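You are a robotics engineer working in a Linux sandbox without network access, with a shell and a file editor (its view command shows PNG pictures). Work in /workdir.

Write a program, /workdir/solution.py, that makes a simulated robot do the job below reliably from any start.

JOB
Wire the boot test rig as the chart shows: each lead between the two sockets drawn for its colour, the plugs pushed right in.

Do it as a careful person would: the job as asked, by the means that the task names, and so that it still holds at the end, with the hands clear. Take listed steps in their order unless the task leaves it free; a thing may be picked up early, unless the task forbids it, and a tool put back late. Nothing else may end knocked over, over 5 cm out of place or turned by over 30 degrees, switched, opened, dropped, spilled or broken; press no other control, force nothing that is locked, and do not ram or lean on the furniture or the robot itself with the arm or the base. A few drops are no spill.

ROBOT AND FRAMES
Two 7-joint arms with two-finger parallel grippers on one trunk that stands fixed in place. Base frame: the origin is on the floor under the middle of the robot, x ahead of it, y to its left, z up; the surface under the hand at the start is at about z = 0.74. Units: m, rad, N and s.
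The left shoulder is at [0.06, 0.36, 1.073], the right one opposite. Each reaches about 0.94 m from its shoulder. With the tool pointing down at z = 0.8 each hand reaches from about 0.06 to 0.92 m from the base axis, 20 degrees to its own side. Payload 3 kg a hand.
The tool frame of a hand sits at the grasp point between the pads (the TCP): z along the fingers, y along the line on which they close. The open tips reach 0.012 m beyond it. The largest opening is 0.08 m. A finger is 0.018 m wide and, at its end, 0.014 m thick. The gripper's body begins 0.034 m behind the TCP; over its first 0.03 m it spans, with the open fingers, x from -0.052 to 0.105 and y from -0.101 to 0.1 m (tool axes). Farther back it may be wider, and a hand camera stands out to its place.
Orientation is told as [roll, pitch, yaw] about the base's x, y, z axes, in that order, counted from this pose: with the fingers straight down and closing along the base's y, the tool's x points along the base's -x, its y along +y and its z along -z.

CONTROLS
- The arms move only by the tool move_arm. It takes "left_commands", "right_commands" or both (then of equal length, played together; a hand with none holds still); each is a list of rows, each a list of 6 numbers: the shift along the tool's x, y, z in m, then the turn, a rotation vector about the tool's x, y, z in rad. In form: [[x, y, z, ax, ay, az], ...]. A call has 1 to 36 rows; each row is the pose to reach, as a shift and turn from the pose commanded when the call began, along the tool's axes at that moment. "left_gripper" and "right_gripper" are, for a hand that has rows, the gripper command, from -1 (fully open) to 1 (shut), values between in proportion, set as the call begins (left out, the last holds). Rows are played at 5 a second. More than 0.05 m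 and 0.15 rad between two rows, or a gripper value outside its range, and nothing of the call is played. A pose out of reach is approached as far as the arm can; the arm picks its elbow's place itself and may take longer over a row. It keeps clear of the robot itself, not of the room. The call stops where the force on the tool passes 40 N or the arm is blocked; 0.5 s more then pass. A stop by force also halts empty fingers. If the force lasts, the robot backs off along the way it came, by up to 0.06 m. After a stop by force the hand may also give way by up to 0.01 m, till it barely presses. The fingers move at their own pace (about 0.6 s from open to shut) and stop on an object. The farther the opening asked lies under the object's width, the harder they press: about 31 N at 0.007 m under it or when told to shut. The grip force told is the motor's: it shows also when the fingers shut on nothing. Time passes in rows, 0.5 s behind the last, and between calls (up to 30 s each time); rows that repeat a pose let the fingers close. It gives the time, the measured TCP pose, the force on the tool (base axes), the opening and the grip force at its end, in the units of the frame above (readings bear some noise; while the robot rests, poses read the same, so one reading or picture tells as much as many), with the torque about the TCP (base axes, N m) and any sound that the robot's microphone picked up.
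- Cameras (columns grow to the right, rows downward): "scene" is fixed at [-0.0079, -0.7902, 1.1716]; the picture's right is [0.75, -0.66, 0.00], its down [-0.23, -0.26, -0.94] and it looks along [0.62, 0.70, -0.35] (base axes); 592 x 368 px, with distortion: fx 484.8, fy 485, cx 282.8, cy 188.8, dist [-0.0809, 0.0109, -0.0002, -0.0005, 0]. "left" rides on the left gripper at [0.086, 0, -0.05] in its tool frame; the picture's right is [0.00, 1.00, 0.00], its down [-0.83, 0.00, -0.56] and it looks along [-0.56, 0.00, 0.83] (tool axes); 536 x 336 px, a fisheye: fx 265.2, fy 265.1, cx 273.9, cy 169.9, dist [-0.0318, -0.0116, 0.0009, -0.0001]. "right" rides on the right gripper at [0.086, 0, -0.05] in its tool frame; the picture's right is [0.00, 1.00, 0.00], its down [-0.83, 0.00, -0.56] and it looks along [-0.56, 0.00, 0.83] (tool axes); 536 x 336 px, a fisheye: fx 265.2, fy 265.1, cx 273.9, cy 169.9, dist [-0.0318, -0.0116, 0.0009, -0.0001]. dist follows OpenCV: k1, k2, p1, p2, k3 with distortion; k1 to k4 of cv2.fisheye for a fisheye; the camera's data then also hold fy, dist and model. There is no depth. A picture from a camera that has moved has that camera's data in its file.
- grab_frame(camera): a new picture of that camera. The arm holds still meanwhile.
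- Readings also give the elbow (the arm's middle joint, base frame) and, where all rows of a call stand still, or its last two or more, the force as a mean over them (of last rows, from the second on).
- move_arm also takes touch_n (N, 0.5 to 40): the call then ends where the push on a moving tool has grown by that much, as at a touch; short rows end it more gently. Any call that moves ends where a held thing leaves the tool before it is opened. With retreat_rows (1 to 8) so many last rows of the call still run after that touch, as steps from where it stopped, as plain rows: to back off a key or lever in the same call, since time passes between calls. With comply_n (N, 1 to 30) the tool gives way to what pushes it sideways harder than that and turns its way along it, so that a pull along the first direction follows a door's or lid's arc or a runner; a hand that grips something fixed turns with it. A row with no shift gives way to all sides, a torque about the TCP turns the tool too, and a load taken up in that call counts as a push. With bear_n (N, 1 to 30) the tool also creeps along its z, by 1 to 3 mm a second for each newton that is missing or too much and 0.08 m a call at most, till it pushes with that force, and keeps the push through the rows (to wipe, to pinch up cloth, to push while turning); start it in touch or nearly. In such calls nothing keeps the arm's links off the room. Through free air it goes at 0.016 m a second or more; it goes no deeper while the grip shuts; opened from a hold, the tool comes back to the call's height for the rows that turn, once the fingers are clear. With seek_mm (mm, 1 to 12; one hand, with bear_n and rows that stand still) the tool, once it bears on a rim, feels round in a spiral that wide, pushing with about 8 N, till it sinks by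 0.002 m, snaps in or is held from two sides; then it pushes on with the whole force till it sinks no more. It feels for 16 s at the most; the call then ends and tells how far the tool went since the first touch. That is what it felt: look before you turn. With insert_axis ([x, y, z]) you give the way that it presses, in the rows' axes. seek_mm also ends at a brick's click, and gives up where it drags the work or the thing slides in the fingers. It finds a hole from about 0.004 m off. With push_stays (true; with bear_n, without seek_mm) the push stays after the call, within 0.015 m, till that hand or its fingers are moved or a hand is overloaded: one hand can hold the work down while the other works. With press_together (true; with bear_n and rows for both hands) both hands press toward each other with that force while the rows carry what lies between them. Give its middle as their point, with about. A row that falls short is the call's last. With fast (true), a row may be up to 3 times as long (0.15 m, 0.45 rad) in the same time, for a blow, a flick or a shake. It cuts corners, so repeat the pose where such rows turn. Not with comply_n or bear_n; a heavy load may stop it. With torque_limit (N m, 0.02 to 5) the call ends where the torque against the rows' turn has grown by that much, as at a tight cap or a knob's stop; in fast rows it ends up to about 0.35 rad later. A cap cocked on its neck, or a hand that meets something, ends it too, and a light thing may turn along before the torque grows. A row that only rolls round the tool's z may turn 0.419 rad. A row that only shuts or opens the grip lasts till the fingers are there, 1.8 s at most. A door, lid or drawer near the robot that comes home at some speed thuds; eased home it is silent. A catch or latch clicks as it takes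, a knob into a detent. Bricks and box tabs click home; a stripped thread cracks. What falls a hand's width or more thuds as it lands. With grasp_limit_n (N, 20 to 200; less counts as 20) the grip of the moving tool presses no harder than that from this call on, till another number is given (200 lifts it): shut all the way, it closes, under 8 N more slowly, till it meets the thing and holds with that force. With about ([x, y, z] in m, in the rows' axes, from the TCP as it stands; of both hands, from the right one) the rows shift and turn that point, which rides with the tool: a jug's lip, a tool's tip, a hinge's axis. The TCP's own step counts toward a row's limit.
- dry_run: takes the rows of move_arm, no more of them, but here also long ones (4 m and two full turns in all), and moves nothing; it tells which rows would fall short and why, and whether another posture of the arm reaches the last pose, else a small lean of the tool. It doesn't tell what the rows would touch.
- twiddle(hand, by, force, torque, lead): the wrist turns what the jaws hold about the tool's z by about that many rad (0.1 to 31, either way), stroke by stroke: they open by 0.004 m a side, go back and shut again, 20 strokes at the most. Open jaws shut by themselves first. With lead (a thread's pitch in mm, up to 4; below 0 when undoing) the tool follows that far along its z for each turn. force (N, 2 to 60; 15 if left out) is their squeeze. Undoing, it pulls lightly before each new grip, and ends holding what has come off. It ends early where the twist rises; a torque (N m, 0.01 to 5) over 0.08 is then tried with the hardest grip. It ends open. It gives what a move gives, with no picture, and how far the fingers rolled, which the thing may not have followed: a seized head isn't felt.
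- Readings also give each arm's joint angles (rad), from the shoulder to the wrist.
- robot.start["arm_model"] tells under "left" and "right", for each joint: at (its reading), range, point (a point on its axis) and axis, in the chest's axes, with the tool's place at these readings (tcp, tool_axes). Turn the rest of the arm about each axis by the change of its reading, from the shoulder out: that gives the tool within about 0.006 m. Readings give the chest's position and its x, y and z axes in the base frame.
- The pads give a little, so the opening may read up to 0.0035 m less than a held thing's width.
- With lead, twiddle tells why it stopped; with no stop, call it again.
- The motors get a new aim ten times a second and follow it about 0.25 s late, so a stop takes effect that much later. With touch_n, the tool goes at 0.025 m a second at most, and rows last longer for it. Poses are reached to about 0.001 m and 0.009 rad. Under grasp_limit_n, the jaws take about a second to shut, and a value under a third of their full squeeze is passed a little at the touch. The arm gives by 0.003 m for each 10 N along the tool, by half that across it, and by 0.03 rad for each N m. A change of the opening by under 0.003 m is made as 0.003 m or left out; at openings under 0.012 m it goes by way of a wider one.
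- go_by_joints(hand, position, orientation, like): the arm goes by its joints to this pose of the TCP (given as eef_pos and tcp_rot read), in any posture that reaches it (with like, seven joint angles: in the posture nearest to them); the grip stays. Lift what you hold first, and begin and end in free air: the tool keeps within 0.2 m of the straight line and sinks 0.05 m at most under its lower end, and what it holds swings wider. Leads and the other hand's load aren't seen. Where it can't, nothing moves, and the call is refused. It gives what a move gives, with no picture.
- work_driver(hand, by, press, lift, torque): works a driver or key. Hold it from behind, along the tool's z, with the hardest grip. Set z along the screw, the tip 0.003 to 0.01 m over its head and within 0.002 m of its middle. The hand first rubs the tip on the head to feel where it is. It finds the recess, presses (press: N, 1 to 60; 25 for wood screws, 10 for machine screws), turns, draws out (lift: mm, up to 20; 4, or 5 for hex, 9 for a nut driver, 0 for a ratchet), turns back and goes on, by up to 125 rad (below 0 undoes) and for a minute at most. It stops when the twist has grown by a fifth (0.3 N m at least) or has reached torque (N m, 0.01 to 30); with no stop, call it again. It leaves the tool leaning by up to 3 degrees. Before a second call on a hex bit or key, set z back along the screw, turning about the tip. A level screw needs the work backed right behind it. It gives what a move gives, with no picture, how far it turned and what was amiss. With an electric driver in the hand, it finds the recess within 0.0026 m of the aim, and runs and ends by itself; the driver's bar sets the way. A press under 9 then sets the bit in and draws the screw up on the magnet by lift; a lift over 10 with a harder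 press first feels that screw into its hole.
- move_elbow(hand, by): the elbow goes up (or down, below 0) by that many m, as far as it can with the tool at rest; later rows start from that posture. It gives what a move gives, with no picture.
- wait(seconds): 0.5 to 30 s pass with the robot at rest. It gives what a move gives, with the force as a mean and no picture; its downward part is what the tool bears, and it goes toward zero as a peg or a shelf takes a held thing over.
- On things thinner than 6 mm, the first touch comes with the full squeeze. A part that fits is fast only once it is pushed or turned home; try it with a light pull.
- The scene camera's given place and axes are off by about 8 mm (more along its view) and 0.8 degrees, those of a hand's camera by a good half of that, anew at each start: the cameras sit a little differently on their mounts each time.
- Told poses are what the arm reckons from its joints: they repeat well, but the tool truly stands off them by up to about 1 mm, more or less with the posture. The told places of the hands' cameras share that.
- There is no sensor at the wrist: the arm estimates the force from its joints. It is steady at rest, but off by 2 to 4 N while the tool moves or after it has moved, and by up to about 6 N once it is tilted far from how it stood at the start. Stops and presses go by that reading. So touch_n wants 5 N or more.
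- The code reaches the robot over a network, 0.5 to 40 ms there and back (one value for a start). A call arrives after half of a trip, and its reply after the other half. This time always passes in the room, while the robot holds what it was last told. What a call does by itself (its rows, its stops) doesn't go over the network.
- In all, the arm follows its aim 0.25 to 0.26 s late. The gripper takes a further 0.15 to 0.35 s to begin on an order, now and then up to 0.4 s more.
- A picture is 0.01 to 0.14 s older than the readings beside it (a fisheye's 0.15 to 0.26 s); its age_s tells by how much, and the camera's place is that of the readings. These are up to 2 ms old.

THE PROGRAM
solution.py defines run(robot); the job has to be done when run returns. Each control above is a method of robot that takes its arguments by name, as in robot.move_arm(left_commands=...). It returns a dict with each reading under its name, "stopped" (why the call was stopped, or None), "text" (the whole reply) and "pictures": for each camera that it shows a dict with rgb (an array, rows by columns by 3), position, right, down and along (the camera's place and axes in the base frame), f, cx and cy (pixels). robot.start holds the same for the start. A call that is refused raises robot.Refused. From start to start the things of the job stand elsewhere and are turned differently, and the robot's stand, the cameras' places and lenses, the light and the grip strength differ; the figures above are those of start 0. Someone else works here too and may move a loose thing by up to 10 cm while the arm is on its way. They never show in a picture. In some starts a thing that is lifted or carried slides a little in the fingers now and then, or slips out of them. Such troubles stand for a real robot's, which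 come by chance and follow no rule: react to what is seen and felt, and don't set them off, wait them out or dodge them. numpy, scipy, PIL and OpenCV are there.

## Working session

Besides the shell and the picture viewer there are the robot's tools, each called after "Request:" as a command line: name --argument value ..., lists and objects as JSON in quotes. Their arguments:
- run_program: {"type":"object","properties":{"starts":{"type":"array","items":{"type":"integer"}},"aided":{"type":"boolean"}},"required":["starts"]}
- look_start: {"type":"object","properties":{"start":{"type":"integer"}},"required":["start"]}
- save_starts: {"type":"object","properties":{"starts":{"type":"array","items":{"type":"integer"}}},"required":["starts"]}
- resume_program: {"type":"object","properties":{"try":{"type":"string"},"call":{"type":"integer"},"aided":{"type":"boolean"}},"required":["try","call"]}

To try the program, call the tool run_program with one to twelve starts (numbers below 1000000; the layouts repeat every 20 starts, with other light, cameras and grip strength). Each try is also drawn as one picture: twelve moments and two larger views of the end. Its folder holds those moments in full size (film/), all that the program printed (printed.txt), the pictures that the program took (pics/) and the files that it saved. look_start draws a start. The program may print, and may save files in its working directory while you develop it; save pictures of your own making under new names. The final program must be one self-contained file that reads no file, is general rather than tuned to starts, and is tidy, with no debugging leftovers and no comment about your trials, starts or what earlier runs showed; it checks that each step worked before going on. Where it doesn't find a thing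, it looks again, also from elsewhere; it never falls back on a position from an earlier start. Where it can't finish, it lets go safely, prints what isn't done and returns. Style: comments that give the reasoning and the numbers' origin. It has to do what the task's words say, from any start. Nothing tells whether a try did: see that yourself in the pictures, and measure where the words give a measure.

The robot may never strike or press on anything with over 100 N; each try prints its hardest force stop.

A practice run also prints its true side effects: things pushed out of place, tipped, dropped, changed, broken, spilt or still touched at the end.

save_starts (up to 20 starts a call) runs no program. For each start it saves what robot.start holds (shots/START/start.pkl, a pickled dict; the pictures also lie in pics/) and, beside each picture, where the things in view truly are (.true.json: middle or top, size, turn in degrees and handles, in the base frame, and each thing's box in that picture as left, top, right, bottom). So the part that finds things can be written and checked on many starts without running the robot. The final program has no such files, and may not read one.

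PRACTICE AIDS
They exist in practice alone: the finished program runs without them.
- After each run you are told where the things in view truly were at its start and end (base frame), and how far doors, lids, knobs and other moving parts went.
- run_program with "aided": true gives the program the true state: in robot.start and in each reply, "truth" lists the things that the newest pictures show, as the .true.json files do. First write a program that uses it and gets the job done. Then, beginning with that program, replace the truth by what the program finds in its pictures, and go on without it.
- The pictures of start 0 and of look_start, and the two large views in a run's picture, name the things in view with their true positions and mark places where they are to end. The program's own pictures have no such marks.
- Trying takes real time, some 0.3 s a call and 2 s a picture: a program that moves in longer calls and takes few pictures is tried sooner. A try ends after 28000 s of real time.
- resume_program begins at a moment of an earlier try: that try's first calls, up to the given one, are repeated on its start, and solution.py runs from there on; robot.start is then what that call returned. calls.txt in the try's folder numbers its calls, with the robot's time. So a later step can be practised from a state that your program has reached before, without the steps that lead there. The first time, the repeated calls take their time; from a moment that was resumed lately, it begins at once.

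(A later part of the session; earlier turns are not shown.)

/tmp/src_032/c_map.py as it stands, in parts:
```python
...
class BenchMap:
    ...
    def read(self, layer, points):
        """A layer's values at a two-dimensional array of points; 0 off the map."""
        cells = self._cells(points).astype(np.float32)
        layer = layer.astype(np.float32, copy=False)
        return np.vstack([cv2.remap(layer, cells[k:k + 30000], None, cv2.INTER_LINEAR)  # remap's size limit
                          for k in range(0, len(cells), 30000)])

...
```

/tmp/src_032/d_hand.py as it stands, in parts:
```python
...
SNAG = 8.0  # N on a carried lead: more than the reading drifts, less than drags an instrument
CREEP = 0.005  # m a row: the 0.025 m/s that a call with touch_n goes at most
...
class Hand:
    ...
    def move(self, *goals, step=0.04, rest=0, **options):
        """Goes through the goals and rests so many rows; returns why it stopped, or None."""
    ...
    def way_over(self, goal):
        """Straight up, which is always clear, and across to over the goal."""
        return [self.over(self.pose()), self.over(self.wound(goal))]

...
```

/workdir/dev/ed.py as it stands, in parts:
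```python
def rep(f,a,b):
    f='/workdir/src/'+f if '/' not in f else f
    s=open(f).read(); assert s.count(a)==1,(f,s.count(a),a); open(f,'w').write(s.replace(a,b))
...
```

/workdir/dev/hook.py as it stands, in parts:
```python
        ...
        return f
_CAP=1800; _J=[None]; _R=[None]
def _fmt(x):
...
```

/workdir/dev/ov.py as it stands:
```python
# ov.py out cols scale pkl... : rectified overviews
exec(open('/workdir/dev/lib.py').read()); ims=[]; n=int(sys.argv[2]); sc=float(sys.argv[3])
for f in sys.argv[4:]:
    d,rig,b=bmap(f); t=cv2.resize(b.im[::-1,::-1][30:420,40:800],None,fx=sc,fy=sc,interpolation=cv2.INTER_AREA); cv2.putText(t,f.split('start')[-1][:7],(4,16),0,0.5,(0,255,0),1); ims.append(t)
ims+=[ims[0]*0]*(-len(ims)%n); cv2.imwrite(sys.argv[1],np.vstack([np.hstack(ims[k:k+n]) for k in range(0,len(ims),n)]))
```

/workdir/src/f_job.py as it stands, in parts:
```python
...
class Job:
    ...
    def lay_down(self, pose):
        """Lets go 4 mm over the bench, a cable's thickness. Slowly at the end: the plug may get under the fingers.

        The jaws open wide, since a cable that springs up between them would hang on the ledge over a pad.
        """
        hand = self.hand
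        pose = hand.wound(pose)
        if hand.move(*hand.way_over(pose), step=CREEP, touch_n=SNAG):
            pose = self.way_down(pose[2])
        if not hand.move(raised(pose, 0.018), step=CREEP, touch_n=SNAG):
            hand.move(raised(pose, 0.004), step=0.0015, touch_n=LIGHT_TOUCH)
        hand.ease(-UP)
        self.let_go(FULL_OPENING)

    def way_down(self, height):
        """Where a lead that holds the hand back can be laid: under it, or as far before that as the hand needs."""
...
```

```bash
cd /workdir && D=runs/034_start29; python dev/ov.py /tmp/o.png 3 0.7 $(ls runs/032_start29/*left_overview.pkl | tail -5) $D/s001* $D/s005* $D/s007* $D/s011* $D/s013* $D/s017* $D/s020*; sed -n 1,75p $D/log.txt | grep -v "follow\|plug_gap" | cut -c1-210
```

```text
ADVANCE yellow
  #1 1051.5 l n4 {'left_gripper': -1.0} p[0.6534, 0.0086, 0.8878] r[0.01, 0.08, -0.0] F[-0.1, -1.1, -2.5] T[0.0, 0.15, 0.13] w0.0796  
  #2 PIC s000_left_gap
  gap (ammeter COM) yellow -> 0.0015 true [1.5, 0.0, 0.0]
OVERVIEW
  #3 1053.9 l n8 {'left_gripper': -1.0} p[0.5304, -0.042, 1.026] r[-0.0, 0.17, 0.04] F[-0.6, -1.9, -2.5] T[0.24, -0.14, -0.01] w0.0796  
  #4 PIC s001_left_overview
  #6 1057.2 l n8 {'left_gripper': 0.48} p[0.6696, -0.0402, 0.8746] r[0.0, -0.44, 0.0] F[-0.8, -2.8, -3.1] T[-0.02, -0.3, 0.32] w0.0213  
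  #7 1061.5 l n19 {'touch_n': 10.0} p[0.6697, -0.0401, 0.7846] r[0.0, -0.44, -0.01] F[-1.6, -2.7, -1.5] T[0.2, -0.29, 0.05] w0.0213  
  #8 1063.2 l n4 {'left_gripper': 1.0} p[0.6696, -0.0409, 0.7843] r[0.0, -0.44, -0.0] F[-2.0, -1.6, -1.7] T[-0.05, -0.4, 0.14] w0.0109  
  #9 1065.5 l n8  p[0.6496, -0.0411, 0.7837] r[-0.01, -0.43, -0.0] F[-1.5, -2.7, -2.0] T[-0.03, -0.35, 0.19] w0.0109  
  #10 1066.8 l n4  p[0.6294, -0.0405, 0.784] r[0.0, -0.44, -0.01] F[-0.3, -2.6, -4.1] T[0.08, -0.25, 0.09] w0.0109  
LAY_DOWN [0.566, -0.07, 0.755, -0.002, 0.436]
  #11 1074.1 l n34 {'touch_n': 8.0} p[0.5656, -0.0709, 0.8757] r[0.0, -0.43, 0.0] F[0.6, -1.2, -4.2] T[-0.01, -0.21, 0.14] w0.0109  
  #12 1078.8 l n21 {'touch_n': 8.0} p[0.5665, -0.0698, 0.7716] r[0.0, -0.43, 0.0] F[-0.6, -3.0, -2.8] T[-0.07, -0.44, 0.25] w0.0109  
  #13 1081.1 l n9 {'touch_n': 6.0} p[0.5665, -0.0705, 0.7593] r[-0.0, -0.44, -0.0] F[-0.8, -3.4, -2.9] T[0.03, -0.36, 0.15] w0.0109  
  #14 1083.4 l n4 {'left_gripper': -1.0} p[0.5665, -0.0705, 0.7593] r[-0.0, -0.44, -0.0] F[-1.0, -3.3, -2.8] T[0.03, -0.37, 0.16] w0.08  
  #15 1088.7 l n24 {'touch_n': 8.0} p[0.5657, -0.0704, 0.8751] r[-0.0, -0.44, -0.0] F[-2.6, -3.2, -3.1] T[-0.04, -0.37, -0.15] w0.08  
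WITHDRAW
  #16 1094.4 l n26 {'touch_n': 8.0, 'left_gripper': -1.0} p[0.5253, -0.071, 0.9894] r[-0.0, -0.44, -0.0] F[-1.3, -2.8, -0.4] T[0.0, -0.12, 0.09] w0.08  
PRINT Trying again: the yellow plug did not snap in
ADVANCE yellow
  #17 1096.5 l n8 {'left_gripper': -1.0} p[0.6537, 0.0103, 0.8884] r[0.0, 0.09, -0.0] F[0.0, -1.9, -2.5] T[0.34, 0.01, 0.05] w0.08  
  #18 PIC s002_left_gap
  #19 1098.6 l n6 {'left_gripper': -1.0} p[0.6531, -0.0913, 0.888] r[0.0, 0.09, -0.0] F[-1.2, 0.0, -1.0] T[0.03, 0.01, 0.09] w0.08  
  #20 PIC s003_left_gap
  #21 1100.7 l n6 {'left_gripper': -1.0} p[0.6929, -0.0105, 0.889] r[0.0, 0.09, 0.01] F[0.7, -2.2, -2.2] T[0.09, -0.03, 0.11] w0.08  
  #22 PIC s004_left_gap
  gap (ammeter COM) yellow -> None true [-1.5, 118.0, 0.0]
PRINT Trying again: the yellow plug is not in its socket
ADVANCE yellow
OVERVIEW
  #23 1103.3 l n9 {'left_gripper': -1.0} p[0.5317, -0.0429, 1.025] r[0.0, 0.17, 0.04] F[-1.9, -2.6, -2.5] T[0.18, -0.1, 0.01] w0.08  
  #24 PIC s005_left_overview
CLOSE_VIEW [0.577, -0.07, 0.74]
  #25 1106.7 l n8 {'left_gripper': -1.0} p[0.6172, -0.0692, 0.8918] r[-0.0, 0.39, 0.03] F[0.1, -2.4, -1.2] T[0.14, 0.18, -0.19] w0.08  
  #26 PIC s006_left_close_view
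PLUG_IN <yellow [0.575, -0.07] -9 s0.96 n19 err -0.2 -0.4 z8.0 1d t88> ((ammeter COM))  left (ammeter COM) back
TOUCH_DOWN [0.569, -0.069, 0.755, -0.151, 0.436] 0.0210
  #28 1109.4 l n10 {'left_gripper': 0.48} p[0.5686, -0.0691, 0.8745] r[0.0, -0.44, -0.16] F[-0.2, -1.0, -4.0] T[-0.08, -0.23, 0.07] w0.0213  
  #29 1114.3 l n22 {'touch_n': 10.0} p[0.5691, -0.0691, 0.7687] r[-0.0, -0.44, -0.15] F[-2.2, -0.5, -3.1] T[-0.18, -0.68, 0.24] w0.0213  
  #30 1117.8 l n17 {'touch_n': 6.0} p[0.5692, -0.0693, 0.7555] r[-0.0, -0.44, -0.15] F[-2.1, -2.4, -2.2] T[-0.04, -0.34, 0.3] w0.0212  STOP 15 (left): touch
  #31 1119.5 l n4 {'left_gripper': 1.0} p[0.5691, -0.0693, 0.7556] r[-0.0, -0.44, -0.15] F[-1.9, -1.9, -1.8] T[-0.3, -0.51, 0.11] w0.0114  
  #32 1121.5 l n7 {'touch_n': 10.0} p[0.5404, -0.0663, 0.7591] r[-0.0, -0.44, -0.15] F[1.7, -3.3, -1.1] T[-0.04, -0.5, 0.09] w0.0114  
INSERT (ammeter COM) yellow 0.0000
  #33 1125.3 l n36 {'touch_n': 8.0} p[0.5423, -0.0666, 0.8289] r[0.0, -0.44, -0.16] F[3.6, -5.2, -5.4] T[0.02, -0.33, 0.22] w0.0114  STOP 17 (left): touch
LAY_DOWN [0.476, 0.041, 0.755, -0.003, 0.436]
  #34 1130.4 l n36 {'touch_n': 8.0} p[0.5124, -0.0219, 0.8735] r[0.0, -0.44, -0.08] F[0.1, -4.0, -4.5] T[-0.07, -0.53, 0.13] w0.0114  STOP 23 (left): touch
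WAY_DOWN 0.7547
  #35 1131.1 l n1 {'touch_n': 8.0} p[0.5127, -0.0219, 0.8749] r[0.0, -0.44, -0.08] F[0.8, -5.1, -5.5] T[0.12, -0.26, 0.05] w0.0114  
  #36 1135.8 l n21 {'touch_n': 8.0} p[0.512, -0.0218, 0.7733] r[0.0, -0.44, -0.08] F[-0.2, -1.3, -2.1] T[0.01, -0.24, -0.02] w0.0113  
  #37 1138.3 l n10 {'touch_n': 6.0} p[0.5122, -0.0216, 0.7586] r[0.0, -0.44, -0.08] F[0.0, -1.7, -3.0] T[0.07, -0.12, 0.32] w0.0113  
  #38 1140.5 l n4 {'left_gripper': -1.0} p[0.5121, -0.0216, 0.7584] r[0.0, -0.44, -0.08] F[-0.5, -1.2, -2.6] T[-0.06, -0.19, -0.03] w0.0796  
  #39 1145.8 l n24 {'touch_n': 8.0} p[0.5122, -0.0215, 0.8753] r[0.0, -0.43, -0.08] F[-1.6, -2.2, -3.4] T[-0.21, -0.22, -0.04] w0.0796  
WITHDRAW
  #40 1151.5 l n26 {'touch_n': 8.0, 'left_gripper': -1.0} p[0.4715, -0.0218, 0.9896] r[-0.0, -0.43, -0.08] F[0.1, -1.5, -3.4] T[-0.01, -0.25, 0.02] w0.0796  
PRINT Trying again: the left hand stopped: stopped in row 17 (left hand): the force on the tool changed by as much as was asked; the commanded pose now lies on the row's line, as far along as the tool got
ADVANCE yellow
OVERVIEW
  #41 1153.8 l n9 {'left_gripper': -1.0} p[0.5314, -0.0419, 1.0255] r[0.0, 0.17, 0.04] F[0.4, -1.4, -3.3] T[-0.01, 0.03, 0.02] w0.0796  
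  #42 PIC s007_left_overview
```

View /tmp/o.png

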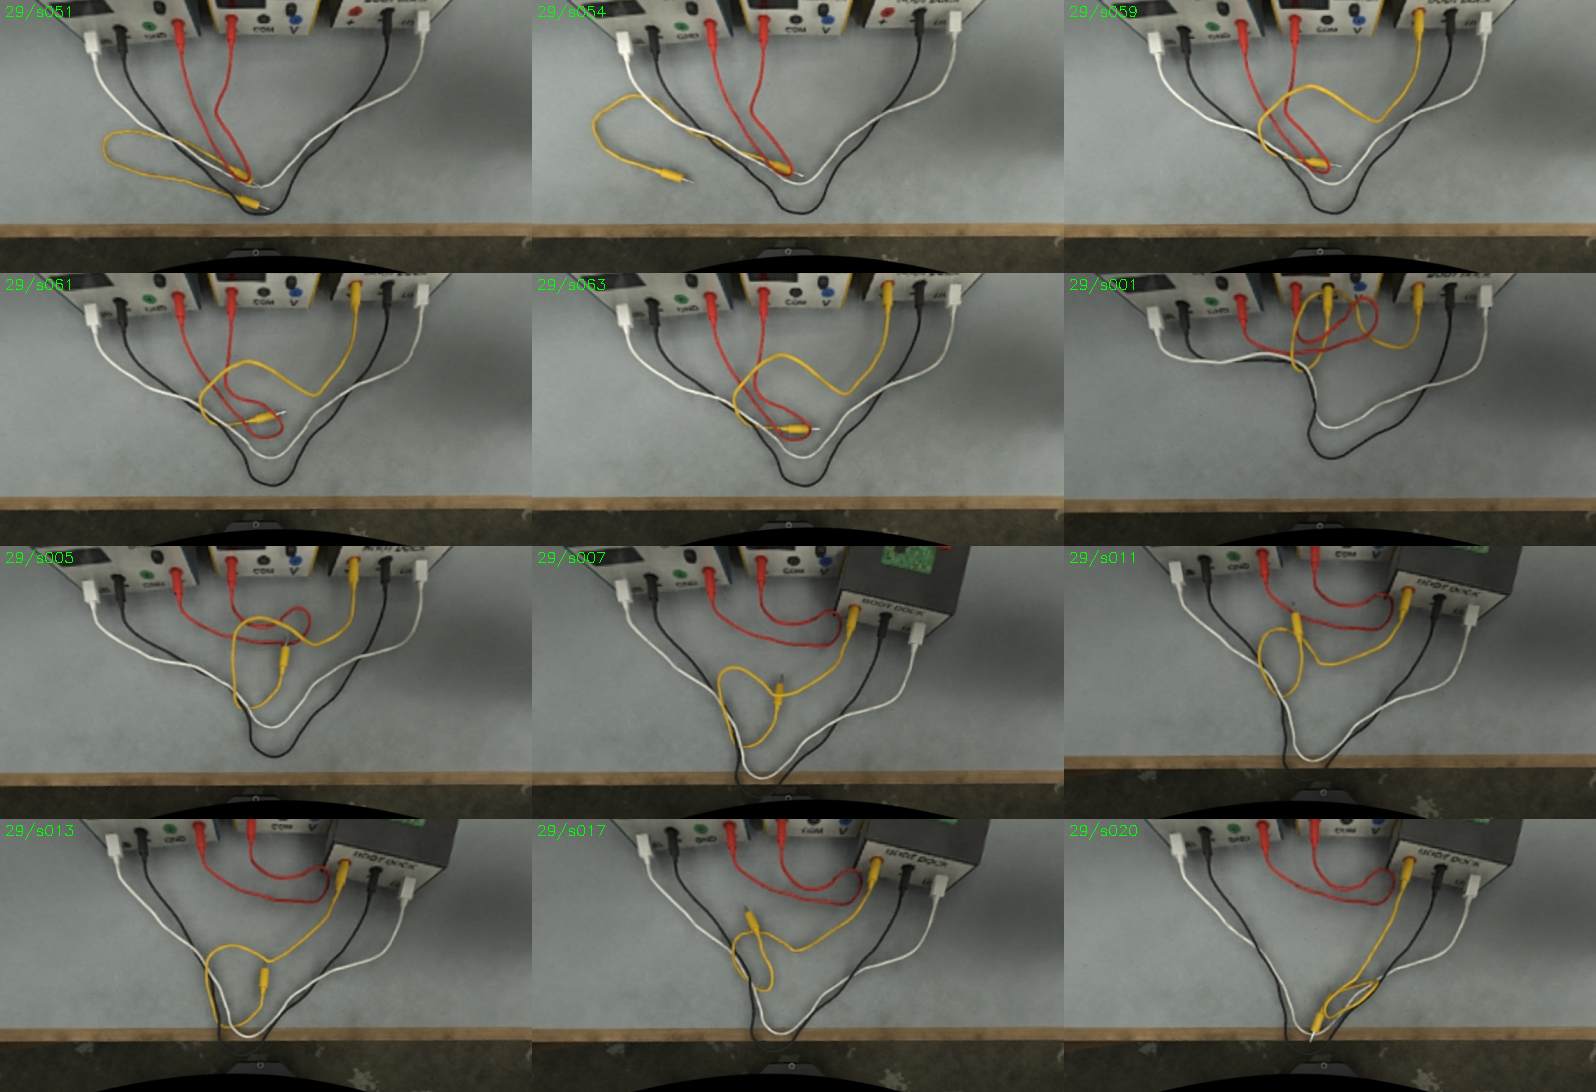

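```bash
cd /workdir && D=runs/034_start29; python dev/seq.py /tmp/o.png "^(PLUG_IN|TOW)" 10 $D; sed -n 150,225p $D/log.txt | grep -v "follow\|plug_gap\|PIC" | cut -c1-170 | sed -E "s/T\[[^]]*\]//; s/r\[[^]]*\]//"
```

```text
OVERVIEW
  #84 1278.3 l n5 {'left_gripper': -1.0} p[0.5077, -0.0148, 1.0259]  F[-0.2, -2.0, -1.3]  w0.08  
CLOSE_VIEW [0.482, -0.012, 0.74]
  #86 1281.3 l n7 {'left_gripper': -1.0} p[0.5227, -0.0138, 0.891]  F[-0.2, -2.0, -1.2]  w0.08  
PLUG_IN <yellow [0.482, -0.012] -5 s0.99 n22 err -1.3 0.0 z8.0 9d t77> ((ammeter COM))  left (ammeter COM) back
TOUCH_DOWN [0.476, -0.011, 0.755, -0.087, 0.436] 0.0210
  #89 1283.8 l n9 {'left_gripper': 0.48} p[0.4758, -0.0117, 0.8752]  F[0.3, -1.9, -1.9]  w0.0213  
  #90 1288.7 l n22 {'touch_n': 10.0} p[0.4758, -0.0109, 0.7688]  F[-0.9, -0.5, -2.9]  w0.0213  
  #91 1292.1 l n17 {'touch_n': 6.0} p[0.4758, -0.0112, 0.7554]  F[-1.7, -1.9, -1.9]  w0.0215  STOP 15 (left): touch
  #92 1293.8 l n4 {'left_gripper': 1.0} p[0.4762, -0.0122, 0.7556]  F[-1.1, -2.4, -2.8]  w0.0109  
  #93 1295.8 l n7 {'touch_n': 10.0} p[0.4463, -0.0093, 0.7586]  F[-1.6, -2.7, -4.0]  w0.0109  
INSERT (ammeter COM) yellow 0.0000
  #94 1303.5 l n36 {'touch_n': 8.0} p[0.5032, -0.0184, 0.8744]  F[-1.4, -1.6, -2.1]  w0.0109  
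  #95 1308.0 l n20 {'touch_n': 8.0} p[0.5902, -0.0336, 0.8747]  F[-1.3, -1.5, -3.6]  w0.0109  
  inhand [-1.7 -0.2  1. ] 77
  #97 1310.2 l n7  p[0.6241, -0.0355, 0.8134]  F[1.0, -3.5, -2.9]  w0.0109  
  inhand [-1.6 -0.4  1.3] 77
  #99 1312.5 l n7 {'touch_n': 10.0} p[0.6385, -0.0359, 0.7846]  F[-2.1, -2.5, -1.9]  w0.0109  
FEEL_IN [0.67, -0.037, 0.784, -0.009, 0.436]
  #100 1313.7 l n3 {'touch_n': 10.0} p[0.6467, -0.0329, 0.7843]  F[-0.7, -2.6, -3.0]  w0.0109  
  #101 1316.8 l n27 {'touch_n': 6.0} p[0.6561, -0.0329, 0.7836]  F[-1.0, -1.6, -2.2]  w0.0109  STOP 13 (left): touch
  #102 1317.9 l n3  p[0.653, -0.036, 0.7844]  F[-0.6, -0.4, -2.7]  w0.0109  
  #103 1319.7 l n20 {'touch_n': 6.0} p[0.656, -0.0368, 0.7837]  F[-1.6, -0.8, -2.1]  w0.0109  STOP 6 (left): touch
  #104 1320.8 l n3  p[0.6531, -0.0362, 0.786]  F[-1.1, -1.6, -3.9]  w0.0109  
  #105 1322.4 l n20 {'touch_n': 6.0} p[0.6567, -0.037, 0.7862]  F[-1.8, -1.1, -4.0]  w0.0109  STOP 6 (left): touch
  #106 1323.7 l n4  p[0.6528, -0.0367, 0.7823]  F[-1.2, -2.5, -2.6]  w0.0109  
  #107 1325.3 l n20 {'touch_n': 6.0} p[0.6559, -0.0374, 0.7828]  F[0.8, -2.1, -2.4]  w0.0109  STOP 5 (left): touch
  #108 1326.4 l n3  p[0.6532, -0.0377, 0.7834]  F[-0.4, -2.2, -2.9]  w0.0109  
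  #109 1328.2 l n20 {'touch_n': 6.0} p[0.6561, -0.0379, 0.7837]  F[-1.7, -2.0, -3.1]  w0.0109  STOP 6 (left): touch
  #110 1329.3 l n3  p[0.6527, -0.0349, 0.7851]  F[-1.4, -2.3, -3.0]  w0.0109  
  #111 1331.2 l n21 {'touch_n': 6.0} p[0.6561, -0.0355, 0.7853]  F[-1.1, -2.3, -2.8]  w0.0109  STOP 7 (left): touch
  #112 1332.3 l n3  p[0.6528, -0.0382, 0.783]  F[-0.3, -2.1, -2.3]  w0.0109  
  #113 1334.0 l n20 {'touch_n': 6.0} p[0.6561, -0.0382, 0.7836]  F[-0.1, -0.5, -1.9]  w0.0109  STOP 6 (left): touch
  #114 1335.2 l n3  p[0.653, -0.035, 0.7818]  F[-1.6, -1.0, -2.4]  w0.0109  
  #115 1337.0 l n20 {'touch_n': 6.0} p[0.6564, -0.0356, 0.7821]  F[-2.2, -1.5, -3.6]  w0.0109  STOP 7 (left): touch
  #116 1338.3 l n4  p[0.6526, -0.0361, 0.7876]  F[-0.4, -0.7, -3.1]  w0.0109  
  #117 1340.9 l n21 {'touch_n': 6.0} p[0.6604, -0.0374, 0.7876]  F[-2.6, -2.7, -3.1]  w0.0109  STOP 11 (left): touch
  felt True [ 6.7 -0.6  3.7]
  #118 1342.8 l n7 {'touch_n': 10.0} p[0.6587, -0.0371, 0.7858]  F[-1.9, -0.2, 2.8]  w0.0108  
PRESS (ammeter COM) yellow 0.0186
  #119 1343.8 l n2  p[0.6589, -0.0371, 0.7859]  F[-12.9, 3.9, 4.8]  w0.0108  
  #120 1345.9 l n8  p[0.6603, -0.0368, 0.7858]  F[-6.5, 1.5, 3.7]  w0.0112  
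  #121 1346.8 l n2  p[0.6604, -0.0369, 0.7859]  F[-12.6, 4.4, 2.4]  w0.0112  
  #122 1348.9 l n8  p[0.661, -0.0369, 0.7857]  F[-6.0, -0.1, 0.8]  w0.0112  
  #123 1349.8 l n2  p[0.661, -0.037, 0.7857]  F[-11.8, 0.2, -0.2]  w0.0112  
  #124 1351.9 l n8  p[0.6629, -0.0366, 0.7859]  F[-10.3, 0.2, 0.1]  w0.0112  
  #125 1354.1 l n8  p[0.6633, -0.0373, 0.7862]  F[-11.3, 3.5, 0.4]  w0.0111  
  #126 1356.2 l n8  p[0.6637, -0.0371, 0.7864]  F[-8.2, -1.2, -1.7]  w0.0111  
  #127 1358.5 l n8  p[0.6653, -0.0352, 0.7834]  F[-1.1, 4.5, -2.6]  w0.0111  STOP 8 (left): the force on the tool passed its li
  press -> False 
  #128 1360.6 l n8  p[0.6457, -0.0357, 0.7834]  F[0.0, -1.5, -2.9]  w0.0111  
  #129 1361.9 l n4  p[0.6255, -0.0358, 0.7838]  F[-0.5, -3.1, -2.1]  w0.0111  
LAY_DOWN [0.555, 0.054, 0.755, -0.009, 0.436]
  #130 1369.6 l n36 {'touch_n': 8.0} p[0.5733, 0.0302, 0.8742]  F[-1.1, -3.1, -2.4]  w0.0111  
  #131 1371.3 l n6 {'touch_n': 8.0} p[0.5544, 0.053, 0.8743]  F[-0.2, -2.9, -3.2]  w0.0111  
  #132 1376.0 l n21 {'touch_n': 8.0} p[0.5561, 0.0553, 0.7729]  F[0.4, -2.4, -1.2]  w0.0111  
  #133 1378.5 l n10 {'touch_n': 6.0} p[0.5557, 0.0544, 0.7584]  F[-0.1, -3.4, -1.9]  w0.0111  
  #134 1380.8 l n4 {'left_gripper': -1.0} p[0.556, 0.0536, 0.7588]  F[0.5, -2.9, -2.8]  w0.08  
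  #135 1386.2 l n24 {'touch_n': 8.0} p[0.5551, 0.0537, 0.8745]  F[-1.6, -2.4, -2.8]  w0.08  
WITHDRAW
  #136 1391.9 l n26 {'touch_n': 8.0, 'left_gripper': -1.0} p[0.5154, 0.054, 0.9905]  F[-0.6, -1.4, -2.2]  w0.08  
PRINT Trying again: the yellow plug did not go into its socket
ADVANCE yellow
OVERVIEW
  #137 1394.2 l n9 {'left_gripper': -1.0} p[0.5061, -0.0155, 1.0258]  F[-2.0, -2.2, -1.6]  w0.08  
```

View /tmp/o.png

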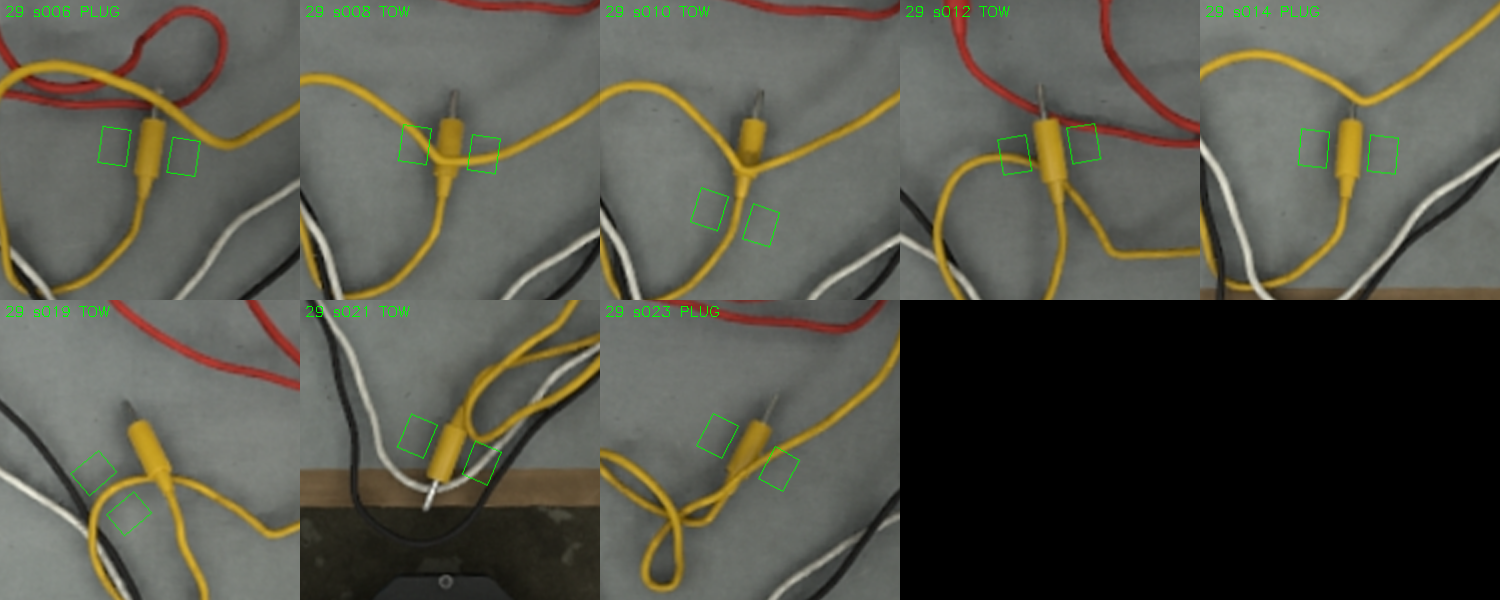

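```bash
cd /workdir && grep -h "PRINT Trying" runs/028_*/log.txt runs/032_*/log.txt runs/019_*/log.txt | sed -E 's/in row [0-9]+//; s/(black|red|yellow|white|left|right)/X/g' | cut -c1-110 | sort | uniq -c | sort -rn; grep -c WAY_DOWN runs/0{19,28,32}_*/log.txt | grep -v ":0"; for d in runs/028_* runs/032_*; do echo -n "$(basename $d): "; grep -E "^(PLUG_IN|RAKE|TOW)" $d/log.txt | sed -E 's/^PLUG_IN <(.)[^>]*>.* 0\.0 .*/\U\1!/; s/^PLUG_IN <(.).*/\U\1/; s/^RAKE <(.).*/\1k/; s/^TOW <(.).*underpass.*/\1u/; s/^TOW <(.).*body.*/\1b/; s/^TOW <(.).*farthest.*/\1n/; s/^TOW <(.).*blind.*/\1h/; s/^TOW <(.).*room.*/\1a/; s/^TOW <(.).*/\1c/' | tr '\n' ' '; echo; done
```

```text
     21 PRINT Trying again: a finger came down on something thicker than a cable
     17 PRINT Trying again: the fingers missed the lead, or caught another one too
      6 PRINT Trying again: the X plug did not go into its socket
      6 PRINT Trying again: the X hand stopped: stopped  (X hand): the force on the tool changed by as much as was ask
      4 PRINT Trying again: the X plug is not held properly
      1 PRINT Trying again: the X hand stopped: stopped  (X hand): the held thing X the tool; the commanded pose is no
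      1 PRINT Trying again: the X hand stopped: out of reach
runs/019_start10/log.txt:5
runs/019_start13/log.txt:2
runs/019_start16/log.txt:2
runs/019_start17/log.txt:1
runs/028_start0/log.txt:1
runs/028_start10/log.txt:6
runs/028_start17/log.txt:1
runs/028_start3/log.txt:1
runs/028_start4/log.txt:3
runs/028_start7/log.txt:1
runs/028_start9/log.txt:1
runs/032_start25/log.txt:1
runs/032_start27/log.txt:2
runs/032_start29/log.txt:2
runs/032_start30/log.txt:4
runs/032_start31/log.txt:1
runs/032_start32/log.txt:1
028_start0: B bn B rk rn R R W W Y yb yc Y! 
028_start1: bk bk B bb bc bn B bn B B rk R R W W Y yb Y! 
028_start10: rk R R Y Y bc B bu bc W wb wu W bb bu bb bb 
028_start13: bb B bn B rb rc R R wn W W yu Y yn yn Y 
028_start17: rk rk rk R R yu Y yu Y B bn B wu W wu W 
028_start19: B bk B rb R rn R W W yb Y yu yb Y 
028_start2: B bk B rk R R wb W W wu W yn Y yb Y 
028_start3: B bk B R R W W W Y Y! yb yn yb Y 
028_start4: bk bb bn B B rk rk rk rk ru rk rb rb rc ra W W Y yc Y rb rb rc R rb rc R 
028_start6: rk R R Y yu Y bb B B W W 
028_start7: rk R R Y yb Y B bb bk bc bb bn bn B W W 
028_start9: bb B B R rn R W wb W Y yb yu yb Y yk Y 
032_start24: bk bb B B rk rn R R W W wu W yu Y yb Y 
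032_start25: bk B bn B rk rk rk rc ra ra rc rc rk rn W wb W Y yc yc yb Y R rb R 
032_start27: rk R R Y yu ya ya yh bk B bk bh bn bh ba ba B B wb W wn W yu yb ya yb yb Y! Y 
032_start28: B bn B R rn R W W Y yu yb Y 
032_start29: bb B B R rn R W wb W yu Y yb yb Y! 
032_start30: rk R R Y Y bb bu B bb bb bb B! W W 
032_start31: B B W wb W rk R R rb R Y yb Y 
032_start32: B bn B R R R W W yu Y yu Y 
032_start34: B bk B R R W W Y yu yb Y 
032_start35: B B R rn R W W Y yb Y 
032_start36: B bk B R rb R W wb wb W Y yu yb Y 
032_start38: B bn B rk rb R R W W Y yb Y 
```

```bash
cd /workdir && cat > /tmp/e.py <<'EOF'
exec(open('dev/ed.py').read())
F='src/f_job.py'
rep(F,'''        if hand.move(*hand.way_over(pose), step=CREEP, touch_n=SNAG):
            pose = self.way_down(pose[2])''','''        # A lead that has stopped the hand is not pulled any farther.
        if hand.reply["stopped"] or hand.move(*hand.way_over(pose), step=CREEP, touch_n=SNAG):
            pose = self.way_down(pose[2])''')
EOF
python /tmp/e.py; sed -i 's/^_CAP=1800/_CAP=2600/' dev/hook.py; dev/mk.sh; rm -rf /tmp/src_035; cp -r src /tmp/src_035; df -h /workdir | tail -1
```

```text
1810 solution.py
/dev/vda        252G  6.3G   75G   8% /
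```

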